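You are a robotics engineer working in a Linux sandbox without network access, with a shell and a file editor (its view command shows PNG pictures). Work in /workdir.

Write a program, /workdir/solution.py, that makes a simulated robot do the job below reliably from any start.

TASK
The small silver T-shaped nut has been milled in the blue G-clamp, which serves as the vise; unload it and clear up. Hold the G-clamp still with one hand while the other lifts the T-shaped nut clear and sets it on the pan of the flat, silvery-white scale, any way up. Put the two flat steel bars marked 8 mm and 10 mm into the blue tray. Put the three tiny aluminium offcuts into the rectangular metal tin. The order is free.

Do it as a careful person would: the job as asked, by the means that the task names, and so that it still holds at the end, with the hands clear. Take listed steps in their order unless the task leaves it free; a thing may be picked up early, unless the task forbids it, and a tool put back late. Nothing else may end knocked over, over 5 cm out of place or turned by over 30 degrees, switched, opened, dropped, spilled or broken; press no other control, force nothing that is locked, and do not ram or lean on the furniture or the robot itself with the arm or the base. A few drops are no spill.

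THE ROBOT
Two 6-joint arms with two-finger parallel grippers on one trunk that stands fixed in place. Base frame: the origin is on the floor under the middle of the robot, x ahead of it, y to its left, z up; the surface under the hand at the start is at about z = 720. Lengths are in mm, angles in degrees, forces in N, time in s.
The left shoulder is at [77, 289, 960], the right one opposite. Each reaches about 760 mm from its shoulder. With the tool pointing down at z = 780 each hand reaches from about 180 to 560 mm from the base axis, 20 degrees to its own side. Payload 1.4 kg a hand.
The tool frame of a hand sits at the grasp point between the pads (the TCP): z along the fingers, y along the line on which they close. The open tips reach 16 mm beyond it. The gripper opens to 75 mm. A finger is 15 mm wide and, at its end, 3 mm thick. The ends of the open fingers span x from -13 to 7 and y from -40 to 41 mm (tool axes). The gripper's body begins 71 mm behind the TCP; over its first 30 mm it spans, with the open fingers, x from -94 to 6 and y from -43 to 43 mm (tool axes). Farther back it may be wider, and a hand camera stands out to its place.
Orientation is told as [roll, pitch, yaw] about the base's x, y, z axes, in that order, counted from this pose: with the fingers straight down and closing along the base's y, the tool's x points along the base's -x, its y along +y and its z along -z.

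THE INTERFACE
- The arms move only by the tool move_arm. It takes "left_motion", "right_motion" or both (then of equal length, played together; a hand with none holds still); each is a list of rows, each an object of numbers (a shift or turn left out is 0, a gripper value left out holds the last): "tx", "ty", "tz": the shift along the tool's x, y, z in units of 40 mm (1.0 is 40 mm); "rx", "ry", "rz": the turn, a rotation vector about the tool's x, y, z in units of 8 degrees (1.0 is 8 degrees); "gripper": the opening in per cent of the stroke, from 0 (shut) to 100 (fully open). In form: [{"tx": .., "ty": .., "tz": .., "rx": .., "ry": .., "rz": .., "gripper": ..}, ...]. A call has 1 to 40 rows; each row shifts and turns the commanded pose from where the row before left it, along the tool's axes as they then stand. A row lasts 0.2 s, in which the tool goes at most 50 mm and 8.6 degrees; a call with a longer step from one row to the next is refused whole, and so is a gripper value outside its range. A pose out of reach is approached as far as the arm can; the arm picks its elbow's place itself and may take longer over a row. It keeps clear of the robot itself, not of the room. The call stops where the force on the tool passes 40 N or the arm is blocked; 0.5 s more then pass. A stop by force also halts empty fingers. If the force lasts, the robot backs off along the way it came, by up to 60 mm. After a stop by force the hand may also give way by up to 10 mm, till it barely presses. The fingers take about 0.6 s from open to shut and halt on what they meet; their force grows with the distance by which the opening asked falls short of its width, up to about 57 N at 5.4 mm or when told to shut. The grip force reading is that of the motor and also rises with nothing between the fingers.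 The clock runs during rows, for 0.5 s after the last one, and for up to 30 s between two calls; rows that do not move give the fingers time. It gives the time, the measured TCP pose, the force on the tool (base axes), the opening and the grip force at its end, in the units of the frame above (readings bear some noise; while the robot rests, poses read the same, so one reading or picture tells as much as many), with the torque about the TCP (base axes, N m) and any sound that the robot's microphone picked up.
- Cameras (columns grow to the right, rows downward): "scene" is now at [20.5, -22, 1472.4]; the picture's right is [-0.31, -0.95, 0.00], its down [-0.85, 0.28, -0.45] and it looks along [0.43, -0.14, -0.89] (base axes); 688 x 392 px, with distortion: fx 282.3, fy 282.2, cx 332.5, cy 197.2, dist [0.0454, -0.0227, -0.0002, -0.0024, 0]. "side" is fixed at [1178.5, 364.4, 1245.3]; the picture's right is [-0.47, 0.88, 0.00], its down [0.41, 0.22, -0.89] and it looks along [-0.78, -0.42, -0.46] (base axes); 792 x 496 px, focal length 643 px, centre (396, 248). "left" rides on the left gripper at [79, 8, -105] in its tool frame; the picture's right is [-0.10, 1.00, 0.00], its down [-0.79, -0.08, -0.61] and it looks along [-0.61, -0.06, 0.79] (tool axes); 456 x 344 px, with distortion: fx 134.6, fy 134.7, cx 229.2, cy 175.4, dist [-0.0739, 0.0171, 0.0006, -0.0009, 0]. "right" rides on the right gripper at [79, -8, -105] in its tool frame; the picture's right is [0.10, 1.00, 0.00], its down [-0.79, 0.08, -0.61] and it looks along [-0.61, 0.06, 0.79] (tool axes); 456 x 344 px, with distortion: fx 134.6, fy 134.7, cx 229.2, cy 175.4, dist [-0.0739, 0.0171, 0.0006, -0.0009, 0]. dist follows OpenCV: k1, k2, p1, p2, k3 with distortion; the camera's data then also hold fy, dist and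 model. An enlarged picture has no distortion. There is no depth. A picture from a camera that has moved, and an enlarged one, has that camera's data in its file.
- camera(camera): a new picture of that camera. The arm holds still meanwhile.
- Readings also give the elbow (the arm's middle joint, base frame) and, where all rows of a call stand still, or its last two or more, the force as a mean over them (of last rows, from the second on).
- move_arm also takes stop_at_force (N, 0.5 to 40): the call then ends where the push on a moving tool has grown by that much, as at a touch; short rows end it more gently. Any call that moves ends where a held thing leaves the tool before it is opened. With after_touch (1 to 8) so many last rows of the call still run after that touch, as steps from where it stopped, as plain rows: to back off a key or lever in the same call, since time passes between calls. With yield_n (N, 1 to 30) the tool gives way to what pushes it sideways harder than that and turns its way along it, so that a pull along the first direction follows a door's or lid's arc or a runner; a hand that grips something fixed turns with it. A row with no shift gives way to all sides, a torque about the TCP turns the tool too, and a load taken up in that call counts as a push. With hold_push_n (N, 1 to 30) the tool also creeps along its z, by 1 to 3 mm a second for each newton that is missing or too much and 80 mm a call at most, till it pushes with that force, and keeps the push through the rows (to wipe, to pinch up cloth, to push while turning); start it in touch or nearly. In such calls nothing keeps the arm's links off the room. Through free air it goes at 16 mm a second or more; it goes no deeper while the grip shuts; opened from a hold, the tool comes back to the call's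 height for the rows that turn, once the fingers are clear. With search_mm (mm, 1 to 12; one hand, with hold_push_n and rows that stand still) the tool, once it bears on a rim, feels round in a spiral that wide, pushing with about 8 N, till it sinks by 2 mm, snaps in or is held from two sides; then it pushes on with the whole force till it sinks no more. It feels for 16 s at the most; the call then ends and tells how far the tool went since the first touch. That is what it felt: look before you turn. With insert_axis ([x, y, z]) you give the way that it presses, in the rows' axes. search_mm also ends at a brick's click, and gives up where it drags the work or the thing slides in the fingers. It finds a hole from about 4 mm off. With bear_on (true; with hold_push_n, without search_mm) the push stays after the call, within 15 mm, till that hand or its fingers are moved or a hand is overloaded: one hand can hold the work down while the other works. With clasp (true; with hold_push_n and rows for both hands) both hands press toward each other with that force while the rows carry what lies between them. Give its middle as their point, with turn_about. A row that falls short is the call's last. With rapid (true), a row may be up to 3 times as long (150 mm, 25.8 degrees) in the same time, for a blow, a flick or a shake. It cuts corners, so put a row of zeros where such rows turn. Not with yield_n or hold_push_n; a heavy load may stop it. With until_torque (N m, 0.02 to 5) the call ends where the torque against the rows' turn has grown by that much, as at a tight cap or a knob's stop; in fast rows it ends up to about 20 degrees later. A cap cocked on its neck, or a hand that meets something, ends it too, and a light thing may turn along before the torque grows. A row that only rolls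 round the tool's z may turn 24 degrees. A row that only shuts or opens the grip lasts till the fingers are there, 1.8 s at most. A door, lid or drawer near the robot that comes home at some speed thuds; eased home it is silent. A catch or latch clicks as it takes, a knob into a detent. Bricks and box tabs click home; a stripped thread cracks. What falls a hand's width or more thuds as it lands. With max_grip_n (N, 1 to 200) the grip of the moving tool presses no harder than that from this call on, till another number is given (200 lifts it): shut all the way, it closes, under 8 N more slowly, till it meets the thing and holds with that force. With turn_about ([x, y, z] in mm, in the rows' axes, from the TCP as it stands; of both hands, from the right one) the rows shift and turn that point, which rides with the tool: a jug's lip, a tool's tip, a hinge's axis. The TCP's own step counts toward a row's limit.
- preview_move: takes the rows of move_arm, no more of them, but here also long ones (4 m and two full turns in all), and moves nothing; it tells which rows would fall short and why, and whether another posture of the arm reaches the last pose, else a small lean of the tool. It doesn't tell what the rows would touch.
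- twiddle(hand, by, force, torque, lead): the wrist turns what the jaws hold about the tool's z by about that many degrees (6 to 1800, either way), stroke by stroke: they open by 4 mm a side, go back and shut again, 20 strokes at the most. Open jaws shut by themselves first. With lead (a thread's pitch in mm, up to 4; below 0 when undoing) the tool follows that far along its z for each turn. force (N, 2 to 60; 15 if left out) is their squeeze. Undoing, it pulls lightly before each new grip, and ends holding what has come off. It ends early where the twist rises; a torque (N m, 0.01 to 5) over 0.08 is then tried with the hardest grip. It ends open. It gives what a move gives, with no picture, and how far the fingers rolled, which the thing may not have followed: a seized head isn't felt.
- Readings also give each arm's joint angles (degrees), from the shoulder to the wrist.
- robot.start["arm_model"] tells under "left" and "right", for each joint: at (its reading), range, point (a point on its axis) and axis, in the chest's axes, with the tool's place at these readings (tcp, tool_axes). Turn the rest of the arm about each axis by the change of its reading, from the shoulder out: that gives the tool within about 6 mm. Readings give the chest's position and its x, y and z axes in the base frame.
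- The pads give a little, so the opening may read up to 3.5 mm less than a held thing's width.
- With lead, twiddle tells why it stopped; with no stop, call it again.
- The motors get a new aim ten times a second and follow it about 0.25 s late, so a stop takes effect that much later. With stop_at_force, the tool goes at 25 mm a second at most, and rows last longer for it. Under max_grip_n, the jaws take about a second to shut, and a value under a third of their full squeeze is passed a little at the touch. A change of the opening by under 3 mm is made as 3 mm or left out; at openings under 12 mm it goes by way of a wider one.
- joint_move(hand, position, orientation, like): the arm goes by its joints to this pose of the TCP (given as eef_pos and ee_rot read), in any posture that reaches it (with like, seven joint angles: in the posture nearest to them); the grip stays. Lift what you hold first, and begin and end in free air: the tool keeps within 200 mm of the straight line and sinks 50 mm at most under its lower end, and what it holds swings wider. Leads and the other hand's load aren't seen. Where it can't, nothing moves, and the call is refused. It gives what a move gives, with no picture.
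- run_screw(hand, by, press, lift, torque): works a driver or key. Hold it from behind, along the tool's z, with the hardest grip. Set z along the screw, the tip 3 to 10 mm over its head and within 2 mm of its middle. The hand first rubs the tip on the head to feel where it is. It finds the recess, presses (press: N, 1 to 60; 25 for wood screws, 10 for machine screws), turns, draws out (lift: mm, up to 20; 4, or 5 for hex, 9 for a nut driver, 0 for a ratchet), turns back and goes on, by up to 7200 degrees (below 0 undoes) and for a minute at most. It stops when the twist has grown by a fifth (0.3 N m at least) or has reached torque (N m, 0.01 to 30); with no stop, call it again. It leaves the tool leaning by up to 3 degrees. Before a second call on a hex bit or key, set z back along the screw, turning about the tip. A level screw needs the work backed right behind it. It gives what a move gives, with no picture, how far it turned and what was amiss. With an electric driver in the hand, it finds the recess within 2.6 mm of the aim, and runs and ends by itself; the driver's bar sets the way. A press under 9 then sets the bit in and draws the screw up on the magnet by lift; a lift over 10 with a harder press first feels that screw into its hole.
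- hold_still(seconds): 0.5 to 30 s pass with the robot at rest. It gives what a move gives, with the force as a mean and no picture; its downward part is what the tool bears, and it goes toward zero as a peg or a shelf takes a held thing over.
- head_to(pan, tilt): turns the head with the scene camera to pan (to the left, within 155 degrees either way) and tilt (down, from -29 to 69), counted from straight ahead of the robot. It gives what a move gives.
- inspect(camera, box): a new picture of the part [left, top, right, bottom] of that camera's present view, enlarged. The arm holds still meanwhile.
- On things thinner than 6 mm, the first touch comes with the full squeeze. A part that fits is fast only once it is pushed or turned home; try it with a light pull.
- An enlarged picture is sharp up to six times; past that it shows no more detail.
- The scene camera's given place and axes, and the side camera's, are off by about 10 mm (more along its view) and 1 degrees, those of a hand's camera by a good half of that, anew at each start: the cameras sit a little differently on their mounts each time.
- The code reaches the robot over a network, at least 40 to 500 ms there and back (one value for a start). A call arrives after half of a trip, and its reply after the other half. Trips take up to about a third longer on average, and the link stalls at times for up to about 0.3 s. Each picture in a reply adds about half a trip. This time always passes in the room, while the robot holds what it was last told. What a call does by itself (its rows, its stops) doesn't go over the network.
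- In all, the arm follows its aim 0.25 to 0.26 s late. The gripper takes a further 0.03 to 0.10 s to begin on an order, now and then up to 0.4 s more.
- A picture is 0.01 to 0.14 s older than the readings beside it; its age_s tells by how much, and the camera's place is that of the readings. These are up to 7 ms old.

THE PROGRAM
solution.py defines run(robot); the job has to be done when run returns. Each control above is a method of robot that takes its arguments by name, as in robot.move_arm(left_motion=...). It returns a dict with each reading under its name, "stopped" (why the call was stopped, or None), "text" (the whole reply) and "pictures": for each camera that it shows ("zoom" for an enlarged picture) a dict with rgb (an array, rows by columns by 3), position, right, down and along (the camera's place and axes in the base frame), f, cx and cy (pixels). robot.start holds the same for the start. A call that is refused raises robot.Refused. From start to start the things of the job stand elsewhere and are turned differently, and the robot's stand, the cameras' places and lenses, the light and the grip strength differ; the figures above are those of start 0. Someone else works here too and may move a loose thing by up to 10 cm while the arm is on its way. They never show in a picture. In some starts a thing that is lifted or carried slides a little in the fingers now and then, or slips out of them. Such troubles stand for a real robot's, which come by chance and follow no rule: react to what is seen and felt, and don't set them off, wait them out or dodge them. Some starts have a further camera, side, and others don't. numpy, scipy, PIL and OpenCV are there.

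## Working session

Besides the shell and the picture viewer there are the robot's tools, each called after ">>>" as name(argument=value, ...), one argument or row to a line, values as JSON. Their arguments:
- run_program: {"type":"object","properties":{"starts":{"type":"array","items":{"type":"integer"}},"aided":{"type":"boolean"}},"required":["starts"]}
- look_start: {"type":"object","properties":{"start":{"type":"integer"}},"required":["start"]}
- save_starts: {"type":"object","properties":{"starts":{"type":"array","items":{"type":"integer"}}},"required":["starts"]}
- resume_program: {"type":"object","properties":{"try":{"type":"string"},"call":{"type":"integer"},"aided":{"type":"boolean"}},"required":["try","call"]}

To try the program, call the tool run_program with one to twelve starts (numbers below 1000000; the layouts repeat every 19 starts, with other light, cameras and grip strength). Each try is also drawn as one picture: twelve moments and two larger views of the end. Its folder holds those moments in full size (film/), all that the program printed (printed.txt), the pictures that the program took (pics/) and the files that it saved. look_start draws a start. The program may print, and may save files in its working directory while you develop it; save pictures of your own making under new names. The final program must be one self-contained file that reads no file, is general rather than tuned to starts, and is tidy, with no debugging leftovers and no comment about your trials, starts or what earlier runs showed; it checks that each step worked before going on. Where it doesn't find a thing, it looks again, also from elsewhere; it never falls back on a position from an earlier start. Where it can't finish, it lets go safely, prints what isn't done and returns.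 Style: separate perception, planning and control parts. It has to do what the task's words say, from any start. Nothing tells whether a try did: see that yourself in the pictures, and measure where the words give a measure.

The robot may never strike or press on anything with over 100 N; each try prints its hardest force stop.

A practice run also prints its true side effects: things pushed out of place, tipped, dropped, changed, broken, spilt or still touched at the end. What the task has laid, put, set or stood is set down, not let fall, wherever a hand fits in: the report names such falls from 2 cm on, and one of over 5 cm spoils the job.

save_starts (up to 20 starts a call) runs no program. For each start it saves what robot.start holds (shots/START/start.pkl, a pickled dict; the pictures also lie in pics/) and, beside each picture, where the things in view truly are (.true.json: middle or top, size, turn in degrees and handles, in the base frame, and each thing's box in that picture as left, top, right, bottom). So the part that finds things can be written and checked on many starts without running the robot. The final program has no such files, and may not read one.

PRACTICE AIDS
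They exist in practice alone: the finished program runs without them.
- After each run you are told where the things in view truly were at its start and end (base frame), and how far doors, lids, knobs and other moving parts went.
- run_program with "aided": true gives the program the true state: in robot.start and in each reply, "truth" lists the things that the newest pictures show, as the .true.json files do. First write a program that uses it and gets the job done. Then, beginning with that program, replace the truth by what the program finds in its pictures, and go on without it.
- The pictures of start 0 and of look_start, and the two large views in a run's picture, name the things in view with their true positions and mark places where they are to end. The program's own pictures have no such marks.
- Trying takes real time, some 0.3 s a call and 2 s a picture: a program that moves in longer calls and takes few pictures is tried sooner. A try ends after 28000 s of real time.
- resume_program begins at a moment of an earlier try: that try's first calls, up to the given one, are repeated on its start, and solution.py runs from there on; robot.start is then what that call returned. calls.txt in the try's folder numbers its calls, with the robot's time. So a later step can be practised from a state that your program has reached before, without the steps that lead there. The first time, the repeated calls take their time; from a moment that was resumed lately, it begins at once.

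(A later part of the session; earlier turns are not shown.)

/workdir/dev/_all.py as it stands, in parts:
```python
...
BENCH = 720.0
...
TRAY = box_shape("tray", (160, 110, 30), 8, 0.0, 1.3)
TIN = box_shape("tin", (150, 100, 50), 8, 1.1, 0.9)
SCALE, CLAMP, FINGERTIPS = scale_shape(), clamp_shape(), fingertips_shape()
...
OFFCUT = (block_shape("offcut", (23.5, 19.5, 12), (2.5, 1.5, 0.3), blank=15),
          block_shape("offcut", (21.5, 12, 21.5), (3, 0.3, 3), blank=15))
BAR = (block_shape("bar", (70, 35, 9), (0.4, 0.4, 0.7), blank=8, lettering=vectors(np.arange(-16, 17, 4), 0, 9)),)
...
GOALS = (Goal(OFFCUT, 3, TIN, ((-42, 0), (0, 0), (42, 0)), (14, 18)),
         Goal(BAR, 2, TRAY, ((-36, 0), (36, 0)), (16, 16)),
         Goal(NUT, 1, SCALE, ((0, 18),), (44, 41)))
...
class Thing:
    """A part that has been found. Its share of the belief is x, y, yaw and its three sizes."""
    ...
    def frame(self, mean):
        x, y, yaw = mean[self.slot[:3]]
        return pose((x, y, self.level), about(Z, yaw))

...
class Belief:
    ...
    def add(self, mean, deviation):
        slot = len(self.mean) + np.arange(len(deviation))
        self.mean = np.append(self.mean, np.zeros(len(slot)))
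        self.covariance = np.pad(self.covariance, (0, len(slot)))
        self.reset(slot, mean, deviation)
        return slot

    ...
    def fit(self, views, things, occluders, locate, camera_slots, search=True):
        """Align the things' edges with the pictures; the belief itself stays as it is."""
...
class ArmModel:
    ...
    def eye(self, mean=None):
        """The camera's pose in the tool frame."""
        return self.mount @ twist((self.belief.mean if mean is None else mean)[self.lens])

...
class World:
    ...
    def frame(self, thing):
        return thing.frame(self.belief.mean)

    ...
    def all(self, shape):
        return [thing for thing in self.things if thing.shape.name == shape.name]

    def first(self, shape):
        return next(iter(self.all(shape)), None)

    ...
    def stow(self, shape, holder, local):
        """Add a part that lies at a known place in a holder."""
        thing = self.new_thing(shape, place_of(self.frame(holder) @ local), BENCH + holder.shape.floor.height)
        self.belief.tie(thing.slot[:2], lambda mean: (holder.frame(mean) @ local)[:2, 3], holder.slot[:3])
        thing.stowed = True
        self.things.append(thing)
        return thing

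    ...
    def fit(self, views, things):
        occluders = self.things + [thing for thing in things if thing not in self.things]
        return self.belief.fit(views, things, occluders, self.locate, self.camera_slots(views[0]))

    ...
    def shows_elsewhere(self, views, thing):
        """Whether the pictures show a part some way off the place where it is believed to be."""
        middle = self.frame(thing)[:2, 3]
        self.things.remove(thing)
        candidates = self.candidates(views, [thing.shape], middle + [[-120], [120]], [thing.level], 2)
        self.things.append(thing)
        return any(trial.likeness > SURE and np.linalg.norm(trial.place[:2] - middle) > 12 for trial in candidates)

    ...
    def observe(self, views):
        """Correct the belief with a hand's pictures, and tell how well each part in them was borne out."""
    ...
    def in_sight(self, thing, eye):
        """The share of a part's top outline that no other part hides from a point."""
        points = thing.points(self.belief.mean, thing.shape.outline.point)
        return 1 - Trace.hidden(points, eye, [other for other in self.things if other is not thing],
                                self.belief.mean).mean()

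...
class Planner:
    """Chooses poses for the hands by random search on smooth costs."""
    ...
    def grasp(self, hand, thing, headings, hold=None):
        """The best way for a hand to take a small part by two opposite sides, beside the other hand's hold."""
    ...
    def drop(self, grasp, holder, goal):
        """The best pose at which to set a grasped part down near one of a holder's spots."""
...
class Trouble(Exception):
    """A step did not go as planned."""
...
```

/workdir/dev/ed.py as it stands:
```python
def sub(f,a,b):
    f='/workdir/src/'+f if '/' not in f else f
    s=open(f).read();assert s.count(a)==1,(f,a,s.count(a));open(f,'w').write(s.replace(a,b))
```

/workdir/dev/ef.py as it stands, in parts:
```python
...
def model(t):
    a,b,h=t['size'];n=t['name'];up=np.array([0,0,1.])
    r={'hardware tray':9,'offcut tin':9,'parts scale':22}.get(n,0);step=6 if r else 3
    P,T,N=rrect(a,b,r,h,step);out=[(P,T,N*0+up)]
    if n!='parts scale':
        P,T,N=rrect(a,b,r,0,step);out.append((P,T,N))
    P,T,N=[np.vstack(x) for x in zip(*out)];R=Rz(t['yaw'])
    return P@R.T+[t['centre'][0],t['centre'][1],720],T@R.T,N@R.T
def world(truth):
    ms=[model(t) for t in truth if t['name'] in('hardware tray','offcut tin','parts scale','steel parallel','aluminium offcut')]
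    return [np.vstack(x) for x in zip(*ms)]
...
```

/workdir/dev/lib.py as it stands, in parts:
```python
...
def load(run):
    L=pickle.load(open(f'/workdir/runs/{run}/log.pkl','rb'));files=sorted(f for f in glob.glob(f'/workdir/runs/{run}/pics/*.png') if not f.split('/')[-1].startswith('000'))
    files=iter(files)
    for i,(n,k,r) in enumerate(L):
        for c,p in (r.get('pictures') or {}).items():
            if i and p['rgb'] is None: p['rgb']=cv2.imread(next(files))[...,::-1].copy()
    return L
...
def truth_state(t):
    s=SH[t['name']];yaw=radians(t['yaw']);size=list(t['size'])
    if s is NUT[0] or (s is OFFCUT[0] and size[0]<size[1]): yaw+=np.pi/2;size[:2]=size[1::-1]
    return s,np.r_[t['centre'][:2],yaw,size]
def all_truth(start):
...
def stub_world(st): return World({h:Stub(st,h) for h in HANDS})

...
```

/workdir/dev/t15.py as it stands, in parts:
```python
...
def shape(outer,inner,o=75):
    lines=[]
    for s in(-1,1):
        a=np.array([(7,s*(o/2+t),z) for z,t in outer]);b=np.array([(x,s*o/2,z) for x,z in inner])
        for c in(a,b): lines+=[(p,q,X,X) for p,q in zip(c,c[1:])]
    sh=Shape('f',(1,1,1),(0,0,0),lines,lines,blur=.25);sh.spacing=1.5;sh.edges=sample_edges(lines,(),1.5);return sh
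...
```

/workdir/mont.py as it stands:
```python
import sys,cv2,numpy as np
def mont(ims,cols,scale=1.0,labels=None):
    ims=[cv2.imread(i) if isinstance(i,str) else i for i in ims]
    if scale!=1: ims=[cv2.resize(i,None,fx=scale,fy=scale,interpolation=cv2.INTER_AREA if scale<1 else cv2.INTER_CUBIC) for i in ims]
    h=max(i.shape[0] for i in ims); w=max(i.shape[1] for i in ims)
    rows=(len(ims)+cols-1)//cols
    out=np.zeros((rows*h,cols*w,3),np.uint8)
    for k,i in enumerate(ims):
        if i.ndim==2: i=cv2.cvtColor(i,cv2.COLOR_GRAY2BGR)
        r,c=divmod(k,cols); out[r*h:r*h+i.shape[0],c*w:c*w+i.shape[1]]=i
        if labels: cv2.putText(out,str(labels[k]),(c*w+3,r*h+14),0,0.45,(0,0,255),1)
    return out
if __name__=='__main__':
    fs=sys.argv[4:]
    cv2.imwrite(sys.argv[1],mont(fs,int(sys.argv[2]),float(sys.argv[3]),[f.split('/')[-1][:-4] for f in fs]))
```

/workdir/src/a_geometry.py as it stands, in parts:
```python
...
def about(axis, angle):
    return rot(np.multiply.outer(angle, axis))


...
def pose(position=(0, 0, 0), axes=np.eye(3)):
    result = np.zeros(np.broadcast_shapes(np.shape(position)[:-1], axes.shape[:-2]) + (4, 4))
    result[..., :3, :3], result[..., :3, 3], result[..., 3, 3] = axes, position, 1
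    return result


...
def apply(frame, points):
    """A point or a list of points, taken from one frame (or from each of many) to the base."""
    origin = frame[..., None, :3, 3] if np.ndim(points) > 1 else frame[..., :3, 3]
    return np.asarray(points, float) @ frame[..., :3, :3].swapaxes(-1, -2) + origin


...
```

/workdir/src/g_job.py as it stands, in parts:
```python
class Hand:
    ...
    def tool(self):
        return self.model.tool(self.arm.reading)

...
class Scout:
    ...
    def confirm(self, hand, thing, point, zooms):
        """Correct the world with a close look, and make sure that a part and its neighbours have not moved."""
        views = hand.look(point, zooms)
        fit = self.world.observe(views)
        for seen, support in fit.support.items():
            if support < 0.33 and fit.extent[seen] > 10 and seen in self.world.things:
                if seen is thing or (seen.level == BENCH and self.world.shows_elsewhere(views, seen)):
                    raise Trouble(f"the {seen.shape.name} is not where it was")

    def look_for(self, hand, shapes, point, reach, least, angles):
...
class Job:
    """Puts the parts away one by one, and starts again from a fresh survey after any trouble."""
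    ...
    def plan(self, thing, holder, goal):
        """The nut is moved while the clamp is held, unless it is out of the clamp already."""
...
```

```bash
cd /workdir; python3 mont.py /tmp/m.png 2 0.7 runs/022_start2026/ob_137.jpg runs/022_start2026/ob_163.jpg; ls runs/022_start2026/ob_1[3-6]*; sed -n 123,140p runs/022_start2026/dbg.txt | cut -c1-220
```

```text
runs/022_start2026/ob_135.jpg
runs/022_start2026/ob_137.jpg
runs/022_start2026/ob_162.jpg
runs/022_start2026/ob_164.jpg
[139 242s]  travel left to [ 46.9 549.8 996.2] err [-0.6 -1.  -0.1] open 68.9
[159 244s] admit scene scale want 1 cands 0.92 0.44 0.30 0.29 -> [739. -16.]
[159 244s] admit scene tray want 1 cands 0.82 0.29 -1.00 -1.00 -> [574.  78.](-6.1 7.0 1°)
[159 244s] admit scene clamp want 1 cands 0.92 0.40 0.29 0.22 -> [521. 258.](-6.2 6.5 0°)
[159 244s] admit scene tin want 1 cands 0.78 0.41 0.33 0.31 -> [236. 526.](-8.5 6.1 1°)
[159 244s] admit scene nut want 1 cands 0.78 0.34 0.25 0.25 -> [566. 286.](-6.8 6.6 -1°)
[159 244s] admit scene bar want 1 cands 0.90 -0.18 -0.22 -0.34 -> [683. 152.](-6.5 6.2 -1°)
[159 244s] TAKE bar left c11.7 l46 r-3 s-17 m12 o64 w34
[160 264s]  travel left to [677.8 151.3 811.9] err [ 1.9 -1.4  4.1] open 63.8
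[162 264s] observe left scale 0.89/27(-5.1 8.5 1°) tray 1.00/57(-4.8 7.1 1°) bar 0.82/172(-5.7 6.4 0°)
[163 266s]   step left to [678.6 151.4 764.9] err [ 1.1 -1.2 -0.1] ang 0.5 open 63.8
[164 266s] observe left tray 1.00/29(-5.2 7.0 1°) bar 0.46/33(-5.9 6.4 0°)
[165 268s]   step left to [678.4 151.4 755.9] err [-2.9  0.9 -6. ] ang 0.5 open 63.8
[166 269s]   step left to [679.5 151.  748.1] err [-0.2 -0.8 -0.6] ang 0.1 open 63.8
[167 271s]   step left to [679.1 151.5 740.9] err [-0.5  2.  -1.7] ang 0.3 open 64.0
[168 272s] grip left 0 -> 34.2 force 56.8
[169 274s]   step left to [679.2 153.8 809.3] err [ -7.8   2.7 -16.5] ang 2.7 open 34.2
[169 274s] SET tray c1.9 [39.  1.  7.][ WARN:0@0.017] global loadsave.cpp:275 findDecoder imread_('runs/022_start2026/ob_163.jpg'): can't open/read file: check file path/integrity
Traceback (most recent call last):
  File "/workdir/mont.py", line 15, in <module>
    cv2.imwrite(sys.argv[1],mont(fs,int(sys.argv[2]),float(sys.argv[3]),[f.split('/')[-1][:-4] for f in fs]))
                            ~~~~^^^^^^^^^^^^^^^^^^^^^^^^^^^^^^^^^^^^^^^^^^^^^^^^^^^^^^^^^^^^^^^^^^^^^^^^^^^^
  File "/workdir/mont.py", line 4, in mont
    if scale!=1: ims=[cv2.resize(i,None,fx=scale,fy=scale,interpolation=cv2.INTER_AREA if scale<1 else cv2.INTER_CUBIC) for i in ims]
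                      ~~~~~~~~~~^^^^^^^^^^^^^^^^^^^^^^^^^^^^^^^^^^^^^^^^^^^^^^^^^^^^^^^^^^^^^^^^^^^^^^^^^^^^^^^^^^^^^^^
cv2.error: OpenCV(4.12.0) /io/opencv/modules/imgproc/src/resize.cpp:4208: error: (-215:Assertion failed) !ssize.empty() in function 'resize'
```

View /tmp/m.png

```text
The path /tmp/m.png does not exist. Please provide a valid path.
```

```bash
cd /workdir; python3 mont.py /tmp/m.png 2 0.7 runs/022_start2026/ob_137.jpg runs/022_start2026/ob_164.jpg
```

```text
(no output)
```

View /tmp/m.png

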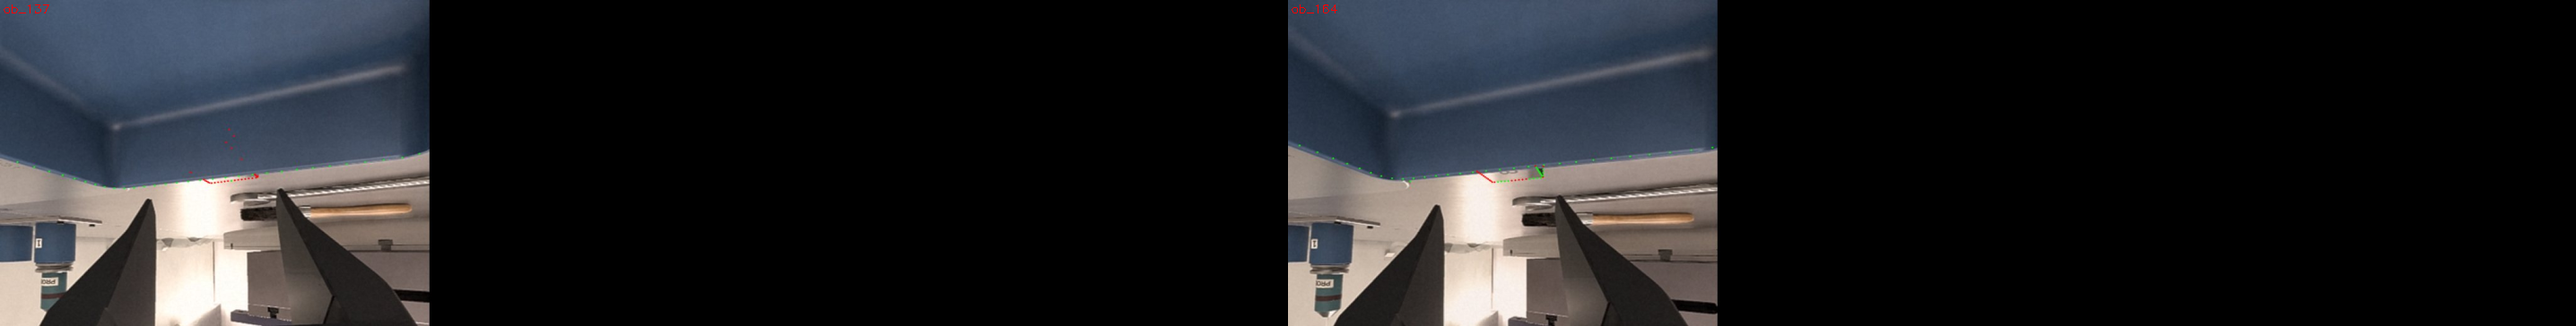

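```bash
cd /workdir; cat dev/p1.py; sed -n 1,60p dev/lib.py | cut -c1-200
```

```text
from lib import *
def desc(W,g):
    T=W.frame(g.thing)@g.local;K=W.models[g.hand].kinematics;y=g.local[:3,1];sk=degrees(wrap(4*np.arctan2(y[1],y[0]))/4)
    return '%s c%.1f l%d r%d s%d m%d'%(g.hand[0],g.cost,degrees(g.lean),degrees(g.roll),sk,degrees(K.margin(T)))
for n in map(int,sys.argv[1:]):
    W=true_world(n);P=Planner(W);J=Job.__new__(Job);J.world=W;J.planner=P;line='%d'%n;t0=time.time()
    for goal in GOALS:
        H=W.first(goal.holder)
        for t in W.all(goal.shapes[0]):
            p=J.plan(t,H,goal)
            if not p: line+='\n   %s NONE'%t.shape.name;continue
            s='%s %s %s d%.1f'%(t.shape.name,W.frame(t)[:2,3].round(),desc(W,p.grasp),p.drop.cost)
            if p.hold:
                h=p.hold;T=P.tool(h)[None]
                s+=' HOLD '+desc(W,h)+' at %s gap %d %d'%(h.local[:2,3].round(),P.arm_gap(h.hand,T,45,raised(P.tool(p.grasp),np.array([0,35,70])),p.grasp.opening)[0],P.arm_gap(h.hand,T,45,P.onward(p),p.grasp.opening)[0])
            if p.hold or p.cost>4: line+='\n   '+s
            W.things.remove(t);W.stow(t.shape,H,p.drop.local@inverse(p.grasp.held))
    print(line,'%.0fs'%(time.time()-t0),flush=True)
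import sys,glob,pickle,time,os
sys.path.insert(0,'/workdir')
from mont import mont
_src=''.join(open(f).read() for f in sorted(glob.glob('/workdir/src/*.py')))

if not os.path.exists('/workdir/dev/_all.py') or open('/workdir/dev/_all.py').read()!=_src: open('/workdir/dev/_all.py','w').write(_src)
exec(compile(_src,'/workdir/dev/_all.py','exec'))
np.set_printoptions(precision=2,suppress=True,linewidth=190)
def load(run):
    L=pickle.load(open(f'/workdir/runs/{run}/log.pkl','rb'));files=sorted(f for f in glob.glob(f'/workdir/runs/{run}/pics/*.png') if not f.split('/')[-1].startswith('000'))
    files=iter(files)
    for i,(n,k,r) in enumerate(L):
        for c,p in (r.get('pictures') or {}).items():
            if i and p['rgb'] is None: p['rgb']=cv2.imread(next(files))[...,::-1].copy()
    return L
def edgeim(v):
    im=v.rgb[...,::-1].copy();p=np.round(v.points).astype(int);im[p[:,1],p[:,0]]=(0,0,255);return im
SH={'g clamp':CLAMP,'t-slot nut':NUT[0],'steel parallel':BAR[0],'hardware tray':TRAY,'offcut tin':TIN,'aluminium offcut':OFFCUT[0],'parts scale':SCALE}
def truth_state(t):
    s=SH[t['name']];yaw=radians(t['yaw']);size=list(t['size'])
    if s is NUT[0] or (s is OFFCUT[0] and size[0]<size[1]): yaw+=np.pi/2;size[:2]=size[1::-1]
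    return s,np.r_[t['centre'][:2],yaw,size]
def all_truth(start):
    import json
    th={}
    for f in glob.glob(f'/workdir/shots/{start%19}/pics/*.true.json'):
        for t in json.load(open(f))['things']:
            if t['name']=='parts scale pan':
                a=radians(t['yaw']);t=dict(name='parts scale',centre=list(np.round(np.array(t['top'])+18*np.array([np.sin(a),-np.cos(a),0]))[:2])+[729.],size=[170,220,18],yaw=t['yaw'])
            if t['name'] in SH: th[(t['name'],tuple(t['centre']))]=t
    if not any(k[0]=='parts scale' for k in th):
        c=[t for t in th.values() if t['name']=='g clamp'][0];a=radians(c['yaw']);th[1]=dict(name='parts scale',centre=list(np.array(c['centre'])+about(Z,a)@[-40,-350,0]),size=[170,220,18],yaw=c['yaw'
    return list(th.values())
def overlay(v,things,mean,locate,s=1,occ=None):
    im=cv2.resize(v.rgb[...,::-1],None,fx=s,fy=s,interpolation=cv2.INTER_CUBIC)
    tr=Trace(v,things,things if occ is None else occ,mean,locate)
    if len(tr.owner):
        _,_,f=tr.measure(mean,0)
        for u,k in zip(tr.pixels(mean),f): cv2.circle(im,tuple(np.round(((u+.5)*s-.5)*8).astype(int)),6,(0,255,0) if k>0 else (0,0,255),-1,cv2.LINE_AA,3)
    return im
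class Rec:
    def __init__(s,robot):
        s.r=robot;s.start=robot.start;s.Refused=robot.Refused;s.log=[('start',{},robot.start)]
    def __getattr__(s,n):
        def f(**k):
            r=getattr(s.r,n)(**k);s.log.append((n,k,r));return r
        return f
    def save(s): pickle.dump(s.log,open('log.pkl','wb'))
def rpy(T): return [float(a) for a in Rotation.from_matrix(T[:3,:3]@DOWN).as_euler('xyz',degrees=True)]

class Stub:
    def __init__(s,st,h):
        s.kinematics=Kinematics(st['chest position'],h);s.mount=inverse(read_pose(st,h))@View(st['pictures'][h],h).given
def stub_world(st): return World({h:Stub(st,h) for h in HANDS})

def true_world(n):
    st=pickle.load(open(f'/workdir/shots/{n%19}/start.pkl','rb'));W=stub_world(st)
    for t in all_truth(n):
        s,m=truth_state(t);W.things.append(Thing(s,W.belief.add(m,np.full(6,.1))))
    W.clutter=cKDTree(np.array([[0,0.]]));return W
```

```bash
cd /workdir; cat > dev/l1.py <<'EOF'
from lib import *
for n in range(19):
    T=[truth_state(t) for t in all_truth(n)]
    c=[m for s,m in T if s is CLAMP][0];F=inverse(pose((*c[:2],0),about(Z,c[2])))
    def loc(m): return '(%d,%d)'%tuple(apply(F,[m[0],m[1],0])[:2])
    print(n,'cl %d,%d,%d'%(c[0],c[1],degrees(c[2])),' '.join(k+' '+''.join(loc(m) for s,m in T if s is sh) for k,sh in (('tray',TRAY),('bar',BAR[0]),('tin',TIN),('off',OFFCUT[0]))))
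EOF
python3 dev/l1.py
```

```text
0 cl 550,-82,0 tray (-90,-165) bar (-148,135)(47,-154) tin (-11,378) off (93,351)(-3,164)(41,97)
1 cl 550,-65,0 tray (-90,-165) bar (-140,110)(45,-91) tin (-48,343) off (168,299)(-29,216)(9,79)
2 cl 500,-148,0 tray (-90,-165) bar (-70,101)(58,-171) tin (-63,418) off (193,179)(40,210)(-154,157)
3 cl 550,-108,0 tray (-96,-158) bar (-44,97)(42,-195) tin (-124,280) off (153,278)(53,164)(56,207)
4 cl 550,-145,0 tray (-90,-165) bar (-136,129)(60,-121) tin (-4,451) off (110,306)(-5,99)(40,232)
5 cl 500,-123,0 tray (-90,-165) bar (-158,103)(43,-137) tin (-125,350) off (163,256)(13,222)(-128,200)
6 cl 550,-240,0 tray (-120,-152) bar (-173,29)(59,-178) tin (-135,366) off (175,331)(8,260)(-97,215)
7 cl 500,-101,0 tray (-115,-134) bar (-137,115)(44,-184) tin (24,389) off (158,424)(68,100)(-11,221)
8 cl 500,-86,0 tray (-92,-136) bar (-142,111)(46,-195) tin (-50,277) off (145,379)(-120,177)(5,123)
9 cl 550,30,0 tray (-95,-141) bar (-118,87)(62,-180) tin (-48,333) off (64,268)(-58,212)(-154,139)
10 cl 450,-184,0 tray (-110,-148) bar (-155,132)(25,-152) tin (-111,410) off (71,234)(-39,223)(7,208)
11 cl 500,-53,0 tray (-101,-132) bar (-55,102)(59,-133) tin (-30,308) off (85,167)(34,84)(-154,257)
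12 cl 527,251,45 tray (-89,-164) bar (-178,0)(40,-188) tin (-11,387) off (248,207)(-100,230)(-144,211)
13 cl 450,-189,0 tray (-90,-165) bar (-170,-7)(29,-167) tin (43,305) off (189,198)(63,181)(-172,209)
14 cl 500,-63,0 tray (-132,-129) bar (-170,82)(22,-150) tin (40,449) off (144,247)(15,208)(-32,288)
15 cl 500,26,0 tray (-90,-165) bar (-147,114)(55,-106) tin (-136,295) off (164,211)(11,103)(52,102)
16 cl 500,-64,0 tray (-90,-165) bar (-155,-53)(62,-185) tin (36,308) off (154,258)(7,90)(-93,272)
17 cl 450,-133,0 tray (-90,-165) bar (-169,60)(42,-170) tin (-47,346) off (120,235)(-96,216)(-182,134)
18 cl 450,-100,0 tray (-111,-146) bar (-112,116)(16,-134) tin (-111,356) off (187,229)(13,112)(59,196)
```

```bash
cd /workdir; cat > /tmp/e1.py <<'EOF'
import sys; sys.path.insert(0,'/workdir/dev')
from ed import sub
sub('g_job.py','''        fit = self.world.observe(views)
        for seen, support in fit.support.items():
            if support < 0.33 and fit.extent[seen] > 10 and seen in self.world.things:
                if seen is thing or (seen.level == BENCH and self.world.shows_elsewhere(views, seen)):
                    raise Trouble(f"the {seen.shape.name} is not where it was")
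''','''        fit, eye = self.world.observe(views), apply(hand.tool(), hand.model.eye()[:3, 3])
        for seen, support in fit.support.items():
            if support < 0.33 and fit.extent[seen] > 10 and self.world.in_sight(seen, eye) > 0.35:
                if seen is thing or (seen.level == BENCH and self.world.shows_elsewhere(views, seen)):
                    raise Trouble(f"the {seen.shape.name} is not where it was")
''')
EOF
python3 /tmp/e1.py
cat > dev/l2.py <<'EOF'
"""synthetic layouts: loose things of layout i in the clamp's frame, with another stand"""
from lib import *
rng=np.random.default_rng(int(sys.argv[1]));N=int(sys.argv[2])
sets=[]
for n in range(19):
    T=[truth_state(t) for t in all_truth(n)]
    c=[m for s,m in T if s is CLAMP][0];F=inverse(pose((*c[:2],0),about(Z,c[2])))
    sets.append([(s,np.r_[apply(F,[m[0],m[1],0])[:2],m[2]-c[2],m[3:]]) for s,m in T])
st=pickle.load(open('/workdir/shots/0/start.pkl','rb'))
sh=np.array([[77,289],[77,-289]]);done=0
while done<N:
    i=rng.integers(19);k=rng.random()
    if k<.6: c=(rng.choice([450,500,550]),rng.uniform(-260,60),0)
    else:
        sg=rng.choice([-1,1]);c=(rng.uniform(400,600),sg*rng.uniform(100,330)-80*(sg<0),sg*np.pi/4)
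    F=pose((*c[:2],0),about(Z,c[2]))
    T=[(s,np.r_[apply(F,[m[0],m[1],0])[:2],m[2]+c[2]+(rng.uniform(-.5,.5) if s is OFFCUT[0] else 0),m[3:]]) for s,m in sets[i]]
    d=[np.linalg.norm(sh-m[:2],axis=1).min() for s,m in T]
    if any(x>(730 if s.floor else 690) or m[0]<235 for x,(s,m) in zip(d,T)): continue
    done+=1;W=stub_world(st)
    for s,m in T: W.things.append(Thing(s,W.belief.add(m,np.full(6,.1))))
    W.clutter=cKDTree(np.array([[0,0.]]));P=Planner(W);J=Job.__new__(Job);J.world=W;J.planner=P
    line='set %d stand %d,%d,%d'%(i,c[0],c[1],degrees(c[2]));bad=False
    for goal in GOALS:
        H=W.first(goal.holder)
        todo=W.all(goal.shapes[0])
        for t in todo+todo:
            if t not in W.things: continue
            p=J.plan(t,H,goal)
            if not p: line+=' | %s %s->%s NONE'%(t.shape.name,W.frame(t)[:2,3].round(),W.frame(H)[:2,3].round());continue
            if p.cost>(30 if p.hold else 15): line+=' | %s %s c%.0f'%(t.shape.name,W.frame(t)[:2,3].round(),p.cost)
            W.things.remove(t);W.stow(t.shape,H,p.drop.local@inverse(p.grasp.held))
    print(line,flush=True)
EOF
export OMP_NUM_THREADS=1 OPENBLAS_NUM_THREADS=1; (timeout 560 python3 dev/l2.py 1 40 > /tmp/l2a.txt & timeout 560 python3 dev/l2.py 2 40 > /tmp/l2b.txt; wait); cat /tmp/l2a.txt /tmp/l2b.txt | wc -l; grep -h '|' /tmp/l2a.txt /tmp/l2b.txt
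```

```text
37
set 8 stand 522,310,45 | nut [569. 339.] c33
set 13 stand 537,215,45 | nut [584. 243.]->[757. -61.] NONE | nut [584. 243.] c62
```

```bash
cd /workdir; grep -n "PRINT\|TAKE\|grip" runs/019_start2010/dbg.txt | cut -c1-160 | tail -40; for f in runs/0{1[5-9],2*}_start*/printed.txt; do grep -H "Setback\|NOT DONE\|No " $f | sed 's/runs\///; s/\/printed.txt//' ; done | awk -F: '{a[$1]=a[$1] " |" $3 $4} END{for(k in a) print k a[k]}' | sort | cut -c1-250
```

```text
28:[44 89s] TAKE offcut left c0.2 l27 r0 s0 m7 o46 w23
36:[53 109s] grip left 0 -> 22.0 force 52.9
45:[61 126s] grip left 38 -> 37.8 force 0.2
49:[64 129s] TAKE offcut left c0.0 l16 r0 s1 m51 o49 w25
57:[73 147s] grip left 0 -> 25.1 force 52.9
66:[81 164s] grip left 41 -> 40.9 force 0.0
140:[157 365s] TAKE offcut left c0.4 l15 r0 s8 m20 o47 w20
148:[166 384s] grip left 0 -> 21.1 force 53.2
157:[174 400s] grip left 37 -> 37.0 force 0.0
161:[177 403s] TAKE bar left c0.0 l21 r0 s0 m41 o58 w34
169:[186 424s] grip left 0 -> 34.5 force 53.0
178:[194 440s] grip left 50 -> 50.6 force 0.1
182:[197 442s] TAKE bar left c0.5 l30 r0 s-1 m2 o58 w34
191:[207 462s] grip left 0 -> 34.1 force 52.9
196:[209 469s] PRINT Setback: the left arm stopped in row 8 (left hand): the held thing left the tool; the commanded pose is now the measured one.
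197:[209 469s] PRINT Setback: the bar was lost on the way.
198:[210 470s] grip left 50 -> 50.4 force 0.0
274:[301 680s] PRINT No way was found to take the bar to the tray.
277:[303 716s] TAKE clamp left c12.3 l51 r18 s-7 m34 o45 w21
285:[312 738s] grip left 0 -> 22.2 force 15.2
286:[312 738s] TAKE nut right c7.0 l26 r8 s5 m23 o48 w22
294:[321 758s] grip right 0 -> 21.1 force 53.4
303:[329 775s] grip right 37 -> 37.0 force 0.0
309:[335 788s] grip left 38 -> 38.1 force 0.0
342:[382 884s] TAKE bar right c1.2 l20 r0 s2 m39 o59 w34
352:[393 906s] grip right 0 -> 0.0 force 39.2
353:[394 907s] grip right 51 -> 50.4 force 0.1
354:[394 907s] PRINT Setback: the right hand missed the bar.
395:[444 1016s] TAKE bar left c2.2 l17 r1 s6 m44 o60 w34
398:[447 1025s] PRINT Setback: the bar is not where it was.
491:[556 1292s] PRINT No bar was found.
494:[558 1302s] PRINT Done: 3 x offcut to the tin.
495:[558 1302s] PRINT NOT DONE: 1 x bar to the tray.
496:[558 1302s] PRINT Done: 1 x nut to the scale.
017_start15 | the right arm stopped in row 6 (right hand) the held thing left the tool; the commanded pose is now the measured one.
018_start2003 | the right arm stopped in row 8 (right hand) the held thing left the tool; the commanded pose is now the measured one. | the right arm stopped in row 5 (right hand) the held thing left the tool; the commanded pose is now the measured o
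019_start2007 | the bar is not where it was.
019_start2008 | the right arm stopped in row 6 (right hand) the held thing left the tool; the commanded pose is now the measured one. | the right arm stopped in row 6 (right hand) the held thing left the tool; the commanded pose is now the measured o
019_start2009 | the bar is not where it was.
019_start2010 | the left arm stopped in row 8 (left hand) the held thing left the tool; the commanded pose is now the measured one. | the bar was lost on the way. | | the right hand missed the bar. | the bar is not where it was. | | 1 x bar to the tr
019_start2012 | the right arm stopped in row 5 (right hand) the held thing left the tool; the commanded pose is now the measured one.
019_start2013 | the bar is not where it was. | the right arm stopped in row 7 (right hand) the held thing left the tool; the commanded pose is now the measured one. | the left arm fell short. | the right arm did not get where it was sent. | the right
020_start2026 | the left arm stopped in row 3 (left hand) the force on the tool passed its limit at 40 N (the readings are from after the stop); the commanded pose is now the measured one. | the left hand missed the bar. | the left hand missed the ba
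020_start2029 | the offcut is not where it was.
020_start2032 | the bar is not where it was.
021_start2015 | the bar is not where it was.
021_start2018 | the bar is not where it was. | the right arm stopped in row 7 (right hand) the held thing left the tool; the commanded pose is now the measured one.
021_start2019 |
021_start2045 | the left arm stopped in row 5 (left hand) the held thing left the tool; the commanded pose is now the measured one. | the nut was lost on the way.
022_start2026 | the bar is not where it was.
022_start2042 | the nut is not where it was.
022_start2064 | the bar is not where it was.
```

```bash
cd /workdir; ls runs/019_start2010/film/ | head -20; sed -n 198,275p runs/019_start2010/dbg.txt | grep -v "travel\|park" | cut -c1-170 | head -40; sed -n 342,354p runs/019_start2010/dbg.txt | cut -c1-170
```

```text
00_0s.png
01_52s.png
02_112s.png
03_164s.png
04_240s.png
05_345s.png
06_510s.png
07_716s.png
08_847s.png
09_971s.png
10_1159s.png
11_1302s.png
[210 470s] grip left 50 -> 50.4 force 0.0
[232 484s] admit scene scale want 1 cands 0.79 0.45 0.38 0.31 -> [ 461. -322.]
[232 484s] admit scene tray want 1 cands 0.84 0.45 -1.00 -1.00 -> [ 411. -137.](-0.4 2.2 0°)
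[232 484s] admit scene clamp want 1 cands 0.91 0.39 0.26 0.18 -> [498.  29.](-1.5 3.4 0°)
[232 484s] admit scene tin want 1 cands 0.93 0.34 0.33 0.32 -> [359. 327.](-4.9 6.0 0°)
[232 484s] admit scene nut want 1 cands 0.80 0.28 0.28 0.14 -> [551.  18.](-0.9 4.6 0°)
[232 484s] admit scene bar want 1 cands 0.38 0.36 0.08 0.01 -> 
[235 509s] observe right scale 0.97/77(1.4 2.5 1°) tray 0.99/156(-0.1 2.3 0°) clamp 0.67/166(-0.9 3.6 0°) nut 0.60/50(-0.6 4.8 0°) bar 1.00/133(-0.3 2.7 0°)
[235 509s] admit right bar want 1 cands 0.30@4 0.20@18 0.15 0.07@4 -> 
[238 515s] observe right scale 0.99/69(-0.8 2.4 1°) tray 0.99/255(-1.9 2.0 0°) clamp 0.71/197(-2.6 3.3 0°) tin 0.89/11(-5.9 5.9 0°) nut 0.71/42(-2.3 4.4 0°) bar 0.97/191(
[238 515s] admit right bar want 1 cands 0.29 0.20 0.20@18 0.18@4 -> 
[241 523s] observe right scale 0.91/247(-0.5 2.6 1°) tray 0.99/186(-1.9 2.2 0°) clamp 0.69/308(-2.4 3.5 0°) nut 0.74/154(-2.2 4.6 0°) bar 1.00/147(-2.0 2.5 0°)
[241 523s] admit right bar want 1 cands 0.28@18 0.22@4 0.16@4 0.12 -> 
[244 530s] observe right scale 0.90/304(-0.9 2.6 1°) tray 0.94/69(-2.3 2.2 0°) bar 0.74/34(-2.4 2.6 0°)
[244 530s] admit right bar want 1 cands 0.21@18 -0.05@18 -0.21@4 -> 
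[247 535s] observe right scale 0.99/95(-0.6 2.7 1°) tray 1.00/183(-2.1 2.4 0°) clamp 0.68/153(-2.6 3.5 0°) nut 0.48/48(-2.3 4.7 0°) bar 1.00/166(-2.1 2.7 0°)
[247 535s] admit right bar want 1 cands 0.39 0.23@18 0.23@4 0.19 -> 
[252 551s] observe left clamp 0.59/124(-3.1 3.7 0°) tin 0.99/169(-6.8 6.1 -0°) nut 0.69/62(-3.1 4.8 0°) offcut 0.93/89(-5.1 6.2 -0°) offcut 0.83/89(-6.1 6.5 -0°) offcut 0
[252 551s] admit left bar want 1 cands 0.04@4 0.04 -0.17@4 -0.31 -> 
[257 565s] observe right 
[257 565s] admit right bar want 1 cands 0.29 0.18 0.17 0.11 -> 
[260 571s] observe right scale 0.98/189(-0.8 2.9 1°) tray 0.99/88(-2.3 2.5 0°) bar 0.73/49(-2.4 2.9 0°)
[260 571s] admit right bar want 1 cands -0.03 -0.42 -0.59 -0.79 -> 
[263 577s] observe right scale 0.98/57(-0.4 3.0 1°) tray 0.98/195(-1.8 2.6 0°) clamp 0.64/122(-2.2 3.8 0°) nut 0.57/36(-2.2 4.9 0°) bar 0.78/211(-1.9 3.0 0°)
[263 577s] admit right bar want 1 cands 0.12@4 0.03@4 0.02 -0.03@4 -> 
[268 596s] observe left scale 1.00/4(-1.1 2.9 1°) tray 0.83/56(-2.6 2.5 0°) clamp 0.64/85(-3.0 3.8 0°) tin 0.69/35(-7.0 6.0 -0°) nut 0.59/20(-3.0 4.9 0°) offcut 1.00/8(-6
[268 596s] admit left bar want 1 cands 0.07 -0.01 -0.04 -0.33@4 -> 
[271 602s] observe left clamp 0.57/74(-2.7 3.9 0°) tin 0.97/197(-6.7 6.0 -0°) offcut 0.91/86(-4.8 6.2 -0°) offcut 0.92/91(-5.8 6.5 -0°) offcut 0.89/101(-5.2 6.5 0°)
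[271 602s] admit left bar want 1 cands 0.05 0.04 -0.18 -0.34@4 -> 
[274 609s] observe left 
[279 622s] observe right scale 1.00/17(-0.9 3.0 1°)
[282 627s] observe right scale 0.92/244(-0.2 3.2 1°) tray 0.95/20(-1.7 2.9 0°)
[282 627s] admit right bar want 1 cands 0.18@18 -> 
[285 633s] observe right scale 0.98/51(-0.1 3.3 1°) tray 1.00/111(-1.5 2.9 0°) clamp 0.69/199(-2.0 4.1 0°) nut 0.68/96(-2.1 5.2 0°) bar 1.00/37(-1.7 3.3 0°)
[285 633s] admit right bar want 1 cands 0.21@4 0.17@18 0.13 0.11 -> 
[290 653s] observe left scale 0.95/21(-0.4 2.9 1°) tray 0.67/51(-2.0 2.6 0°) clamp 0.85/361(-2.5 3.8 0°) nut 0.66/44(-2.5 5.0 0°)
[290 653s] admit left bar want 1 cands -0.07 -0.16 -0.18 -0.35 -> 
[293 659s] observe left tin 0.97/39(-6.4 5.9 -0°)
[293 659s] admit left bar want 1 cands 0.22@4 -4.73@4 -> 
[296 665s] observe left 
[382 884s] TAKE bar right c1.2 l20 r0 s2 m39 o59 w34
[383 892s]  travel right to [ 340.2 -715.8  810.8] err [-0.5  0.1 -2.1] open 60.1
[385 892s] observe right scale 0.86/86(4.5 3.2 1°) bar 0.50/200
[386 896s]   step right to [ 337.7 -716.6  763.8] err [-0.9  0.5 -1.8] ang 0.4 open 60.1
[387 896s] observe right scale 0.85/14(4.5 3.2 1°) bar 0.40/102
[388 898s]   step right to [ 337.7 -716.6  754.8] err [-1.3  0.2 -1.6] ang 0.5 open 60.1
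[389 900s]   step right to [ 338.2 -716.7  746.4] err [-0.9 -0.  -0.7] ang 0.3 open 60.1
[390 901s]   step right to [ 338.3 -716.6  739.4] err [-0.6 -0.4  2.5] ang 0.3 open 60.1
[391 903s]   step right to [ 338.3 -716.5  738.2] err [-1.  -0.6  3.4] ang 0.2 open 60.1
[392 904s]   step right to [ 338.4 -716.3  737.1] err [ 0.1 -0.1  4.5] ang 0.2 open 60.1
[393 906s] grip right 0 -> 0.0 force 39.2
[394 907s] grip right 51 -> 50.4 force 0.1
[394 907s] PRINT Setback: the right hand missed the bar.
```

```bash
cd /workdir; python3 - <<'EOF'
import cv2
a=cv2.imread('runs/019_start2010/ad_235.jpg');b=cv2.imread('runs/019_start2010/ad_241.jpg');print(a.shape)
im=cv2.vconcat([a[:,:1368],b[:,:1368]]);cv2.imwrite('/tmp/m.png',cv2.resize(im,None,fx=.75,fy=.75,interpolation=cv2.INTER_AREA))
EOF
```

```text
(520, 2052, 3)
```

View /tmp/m.png

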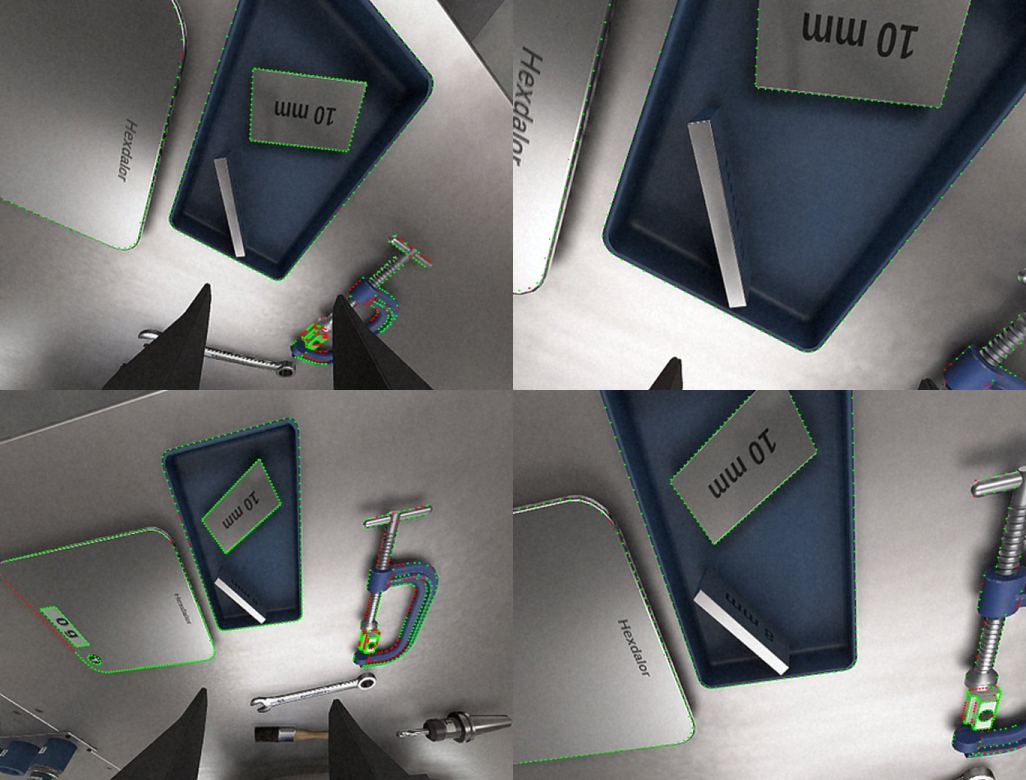

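```bash
cd /workdir; for f in runs/0*_start*/dbg.txt; do if grep -q "Setback.*left the tool" $f; then echo "== $f"; grep -n "TAKE\|grip .* 0 ->\|Setback.*left the tool\|SET\|admit .* nut .*-> \[" $f | grep -B3 -A2 "left the tool" | cut -c1-125 | grep -v "^--"; fi; done | head -120
```

```text
== runs/017_start15/dbg.txt
141:[155 269s] grip left 0 -> 20.7
142:[155 269s] TAKE nut right c9.3 l25 r10 s6 m21 o47 w22
150:[164 286s] grip right 0 -> 20.7
153:[165 288s] PRINT Setback: the right arm stopped in row 6 (right hand): the held thing left the tool; the commanded pose i
164:[191 310s] admit scene nut want 1 cands 0.72 0.25 0.21 0.19 -> [545.  16.](1.4 4.6 -2°)
165:[191 310s] TAKE clamp left c10.6 l49 r20 s-9 m35 o41 w21
== runs/019_start2008/dbg.txt
85:[101 206s] SET tin c0.1 [40.  2.  5.]
98:[113 232s] TAKE bar right c2.4 l5 r2 s-2 m18 o52 w34
110:[124 255s] grip right 0 -> 34.3 force 54.8
113:[125 257s] PRINT Setback: the right arm stopped in row 6 (right hand): the held thing left the tool; the commanded pose i
121:[147 269s] admit scene nut want 1 cands 0.76 0.26 0.15 0.10 -> [ 506. -204.](3.8 -2.2 -1°)
123:[147 269s] TAKE bar right c3.3 l14 r-2 s-2 m38 o47 w34
131:[156 303s] grip right 0 -> 34.3 force 54.8
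134:[157 305s] PRINT Setback: the right arm stopped in row 6 (right hand): the held thing left the tool; the commanded pose i
142:[178 315s] admit scene nut want 1 cands 0.80 0.27 0.20 0.15 -> [ 506. -206.](4.1 -3.7 0°)
144:[178 315s] TAKE bar right c11.8 l3 r-4 s0 m38 o45 w34
== runs/019_start2010/dbg.txt
182:[197 442s] TAKE bar left c0.5 l30 r0 s-1 m2 o58 w34
191:[207 462s] grip left 0 -> 34.1 force 52.9
193:[208 465s] SET tray c0.0 [36.  1.  5.]
196:[209 469s] PRINT Setback: the left arm stopped in row 8 (left hand): the held thing left the tool; the commanded pose is 
205:[232 484s] admit scene nut want 1 cands 0.80 0.28 0.28 0.14 -> [551.  18.](-0.9 4.6 0°)
277:[303 716s] TAKE clamp left c12.3 l51 r18 s-7 m34 o45 w21
== runs/019_start2012/dbg.txt
107:[119 222s] SET tray c0.1 [-31.   4.   5.]
120:[131 239s] TAKE bar right c5.8 l13 r2 s-1 m46 o49 w35
128:[140 257s] grip right 0 -> 34.6 force 58.4
131:[141 259s] PRINT Setback: the right arm stopped in row 5 (right hand): the held thing left the tool; the commanded pose i
139:[162 270s] admit scene nut want 1 cands 0.85 0.30 0.27 0.27 -> [ 509. -148.](7.3 -2.5 -1°)
141:[162 270s] TAKE bar right c4.1 l5 r1 s-4 m55 o54 w35
== runs/019_start2013/dbg.txt
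161:[186 305s] grip left 0 -> 21.1 force 12.2
162:[186 305s] TAKE nut right c5.7 l14 r7 s4 m50 o47 w21
170:[195 320s] grip right 0 -> 21.4 force 52.8
173:[196 322s] PRINT Setback: the right arm stopped in row 7 (right hand): the held thing left the tool; the commanded pose i
184:[222 344s] admit scene nut want 1 cands 0.75 0.25 0.17 0.14 -> [ 496. -117.](-0.5 1.4 -1°)
185:[222 344s] TAKE clamp left c9.8 l49 r12 s1 m31 o31 w11
== runs/021_start2018/dbg.txt
186:[245 372s] grip left 0 -> 21.5 force 13.7
187:[245 372s] TAKE nut right c3.7 l16 r8 s1 m2 o46 w21
202:[268 405s] grip right 0 -> 21.5 force 50.5
205:[269 407s] PRINT Setback: the right arm stopped in row 7 (right hand): the held thing left the tool; the commanded pose i
219:[297 446s] admit right nut want 1 cands 0.71 0.70 0.45#3 0.42#1 -> [ 603. -174.](2.5 1.0 4°)
225:[302 489s] TAKE clamp left c6.3 l49 r14 s-11 m28 o44 w21
== runs/021_start2045/dbg.txt
165:[202 369s] TAKE nut left c8.3 l16 r1 s21 m0 o53 w21
178:[223 401s] grip left 0 -> 21.1 force 57.8
180:[224 403s] SET scale c7.9 [-34.  54.  27.]
183:[225 405s] PRINT Setback: the left arm stopped in row 5 (left hand): the held thing left the tool; the commanded pose is 
198:[253 448s] admit left nut want 1 cands 0.66#2 0.37#2@4 0.35#4@4 0.33#1 -> [537. 283.]#2(-0.8 9.3 0°)
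204:[258 494s] TAKE clamp right c4.5 l50 r-12 s0 m23 o31 w11
```

```bash
cd /workdir; cat dev/rp.py; python3 - <<'EOF'
import pickle
L=pickle.load(open('runs/019_start2010/log.pkl','rb'))
T=L[235][2].get('truth')
print(type(T)); 
for t in (T if isinstance(T,list) else [x for v in T.values() for x in v]):
    if 'parallel' in str(t.get('name')): print(t)
EOF
```

```text
from lib import *
def looks(L):
    """(index, hand, views, readings) of every look with a hand's camera, hands masked."""
    out=[];last={h:(read_pose(L[0][2],h),75.) for h in HANDS};i=1;T=L[0][2].get('truth')
    while i<len(L):
        n,k,r=L[i]
        if 'left_eef_pos' in r: last={h:(read_pose(r,h),r[h+'_opening']) for h in HANDS}
        if n=='inspect' and k['camera'] in HANDS:
            ps=[]
            while i<len(L) and L[i][0]=='inspect' and L[i][1]['camera']==k['camera']: ps.append(L[i][2]['pictures']['zoom']);i+=1
            out.append((i-1,k['camera'],ps,dict(last)))
        else: i+=1
    return out
def truth_at(L,i):
    """latest true record of each thing up to call i (matched by name and nearness)"""
    return [t for t in (L[i][2].get('truth') or []) if t['name'] in SH]
def masked(W,h,ps,last):
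    vs=[View(p,h) for p in ps];cam=inverse(W.locate(W.belief.mean,vs[0]))
    for v in vs: v.block([apply(cam,apply(W.models[g].tool(last[g][0]),pc)) for g in HANDS for pc in Gripper.hulls(last[g][1])])
    return vs
def big_world(L,n0):
    W=stub_world(L[0][2])
    for t in all_truth(n0):
        s,m=truth_state(t)
        if s.radius>50: W.things.append(Thing(s,W.belief.add(m,[1,1,.01,.5,.5,.5])))
    W.clutter=cKDTree(np.array([[0,0.]]));return W
def calibrated(run,upto):
    L=load(run);n0=int(run.split('start')[1]);W=big_world(L,n0)
    for i,h,ps,last in looks(L):
        if i<10: W.calibrate_mount(View(ps[0],h));continue
        if i>upto: break
        if i<48 or i>upto-25:
            vs=masked(W,h,ps,last);W.observe(vs)
    return L,W,vs
def parts_of(W,views,thing,mean):
    shape=thing.shape;out=[]
    for view in views:
        trace=Trace(view,[thing],W.things+[thing],mean,W.locate)
        if not len(trace.owner): continue
        f=np.bincount(trace.axis,trace.measure(mean,0)[2],3);s=np.bincount(trace.axis,trace.share,3)
        depth=thing.outside(mean,cast(view,W.locate(mean,view),view.points[trace.unexplained(mean)],thing.level+mean[thing.slot[5]]))
        out.append('found %s of %s stray %d len %d'%(f.round(),s.round(),np.count_nonzero((depth<6)&(depth>-shape.blank)),(trace.share*trace.blur).sum()/shape.blur*shape.spacing))
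    return out
def crop(W,v,thing,mean,r=60,s=3):
    u=v.pixels(apply(inverse(W.locate(mean,v)),thing.frame(mean)[:3,3]+6*Z)).astype(int);u=np.clip(u,0,v.size-1)
    e=View.__new__(View);e.__dict__=dict(v.__dict__);e.rgb=edgeim(v)[...,::-1]
    ims=[overlay(v,[thing],mean,W.locate,s,W.things+[thing]),cv2.resize(edgeim(v),None,fx=s,fy=s,interpolation=cv2.INTER_NEAREST)]
    return np.vstack([np.pad(im,((r*s,r*s),(r*s,r*s),(0,0)))[u[1]*s:(u[1]+2*r)*s,u[0]*s:(u[0]+2*r)*s] for im in ims])
if __name__=='__main__':
    run,upto=sys.argv[1],int(sys.argv[2]);L,W,vs=calibrated(run,upto);pt=np.array([float(x) for x in sys.argv[3:5]]);shapes={'o':OFFCUT,'n':NUT,'b':BAR}[sys.argv[5]]
    C=W.candidates(vs,shapes,pt+np.array([[-60],[60]]),[BENCH,BENCH+4,BENCH+18])
    for c in C[:4]: print(round(c.likeness,2),shapes.index(c.thing.shape),c.thing.level,c.place,c.fit.mean[c.thing.slot],parts_of(W,vs,c.thing,c.fit.mean))
    cv2.imwrite('v/a.png',np.hstack([crop(W,v,c.thing,c.fit.mean) for c in C[:2] for v in vs]))
<class 'list'>
{'name': 'steel parallel', 'centre': [379.0, -140.0, 729.0], 'size': [70.0, 35.0, 10.0], 'yaw': -64.0, 'tilt': 0, 'foot_top_z': [724.0, 734.0]}
{'name': 'steel parallel', 'centre': [453.0, -154.0, 741.0], 'size': [70.0, 35.0, 8.0], 'yaw': -142.0, 'tilt': 90, 'foot_top_z': [724.0, 759.0]}
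```

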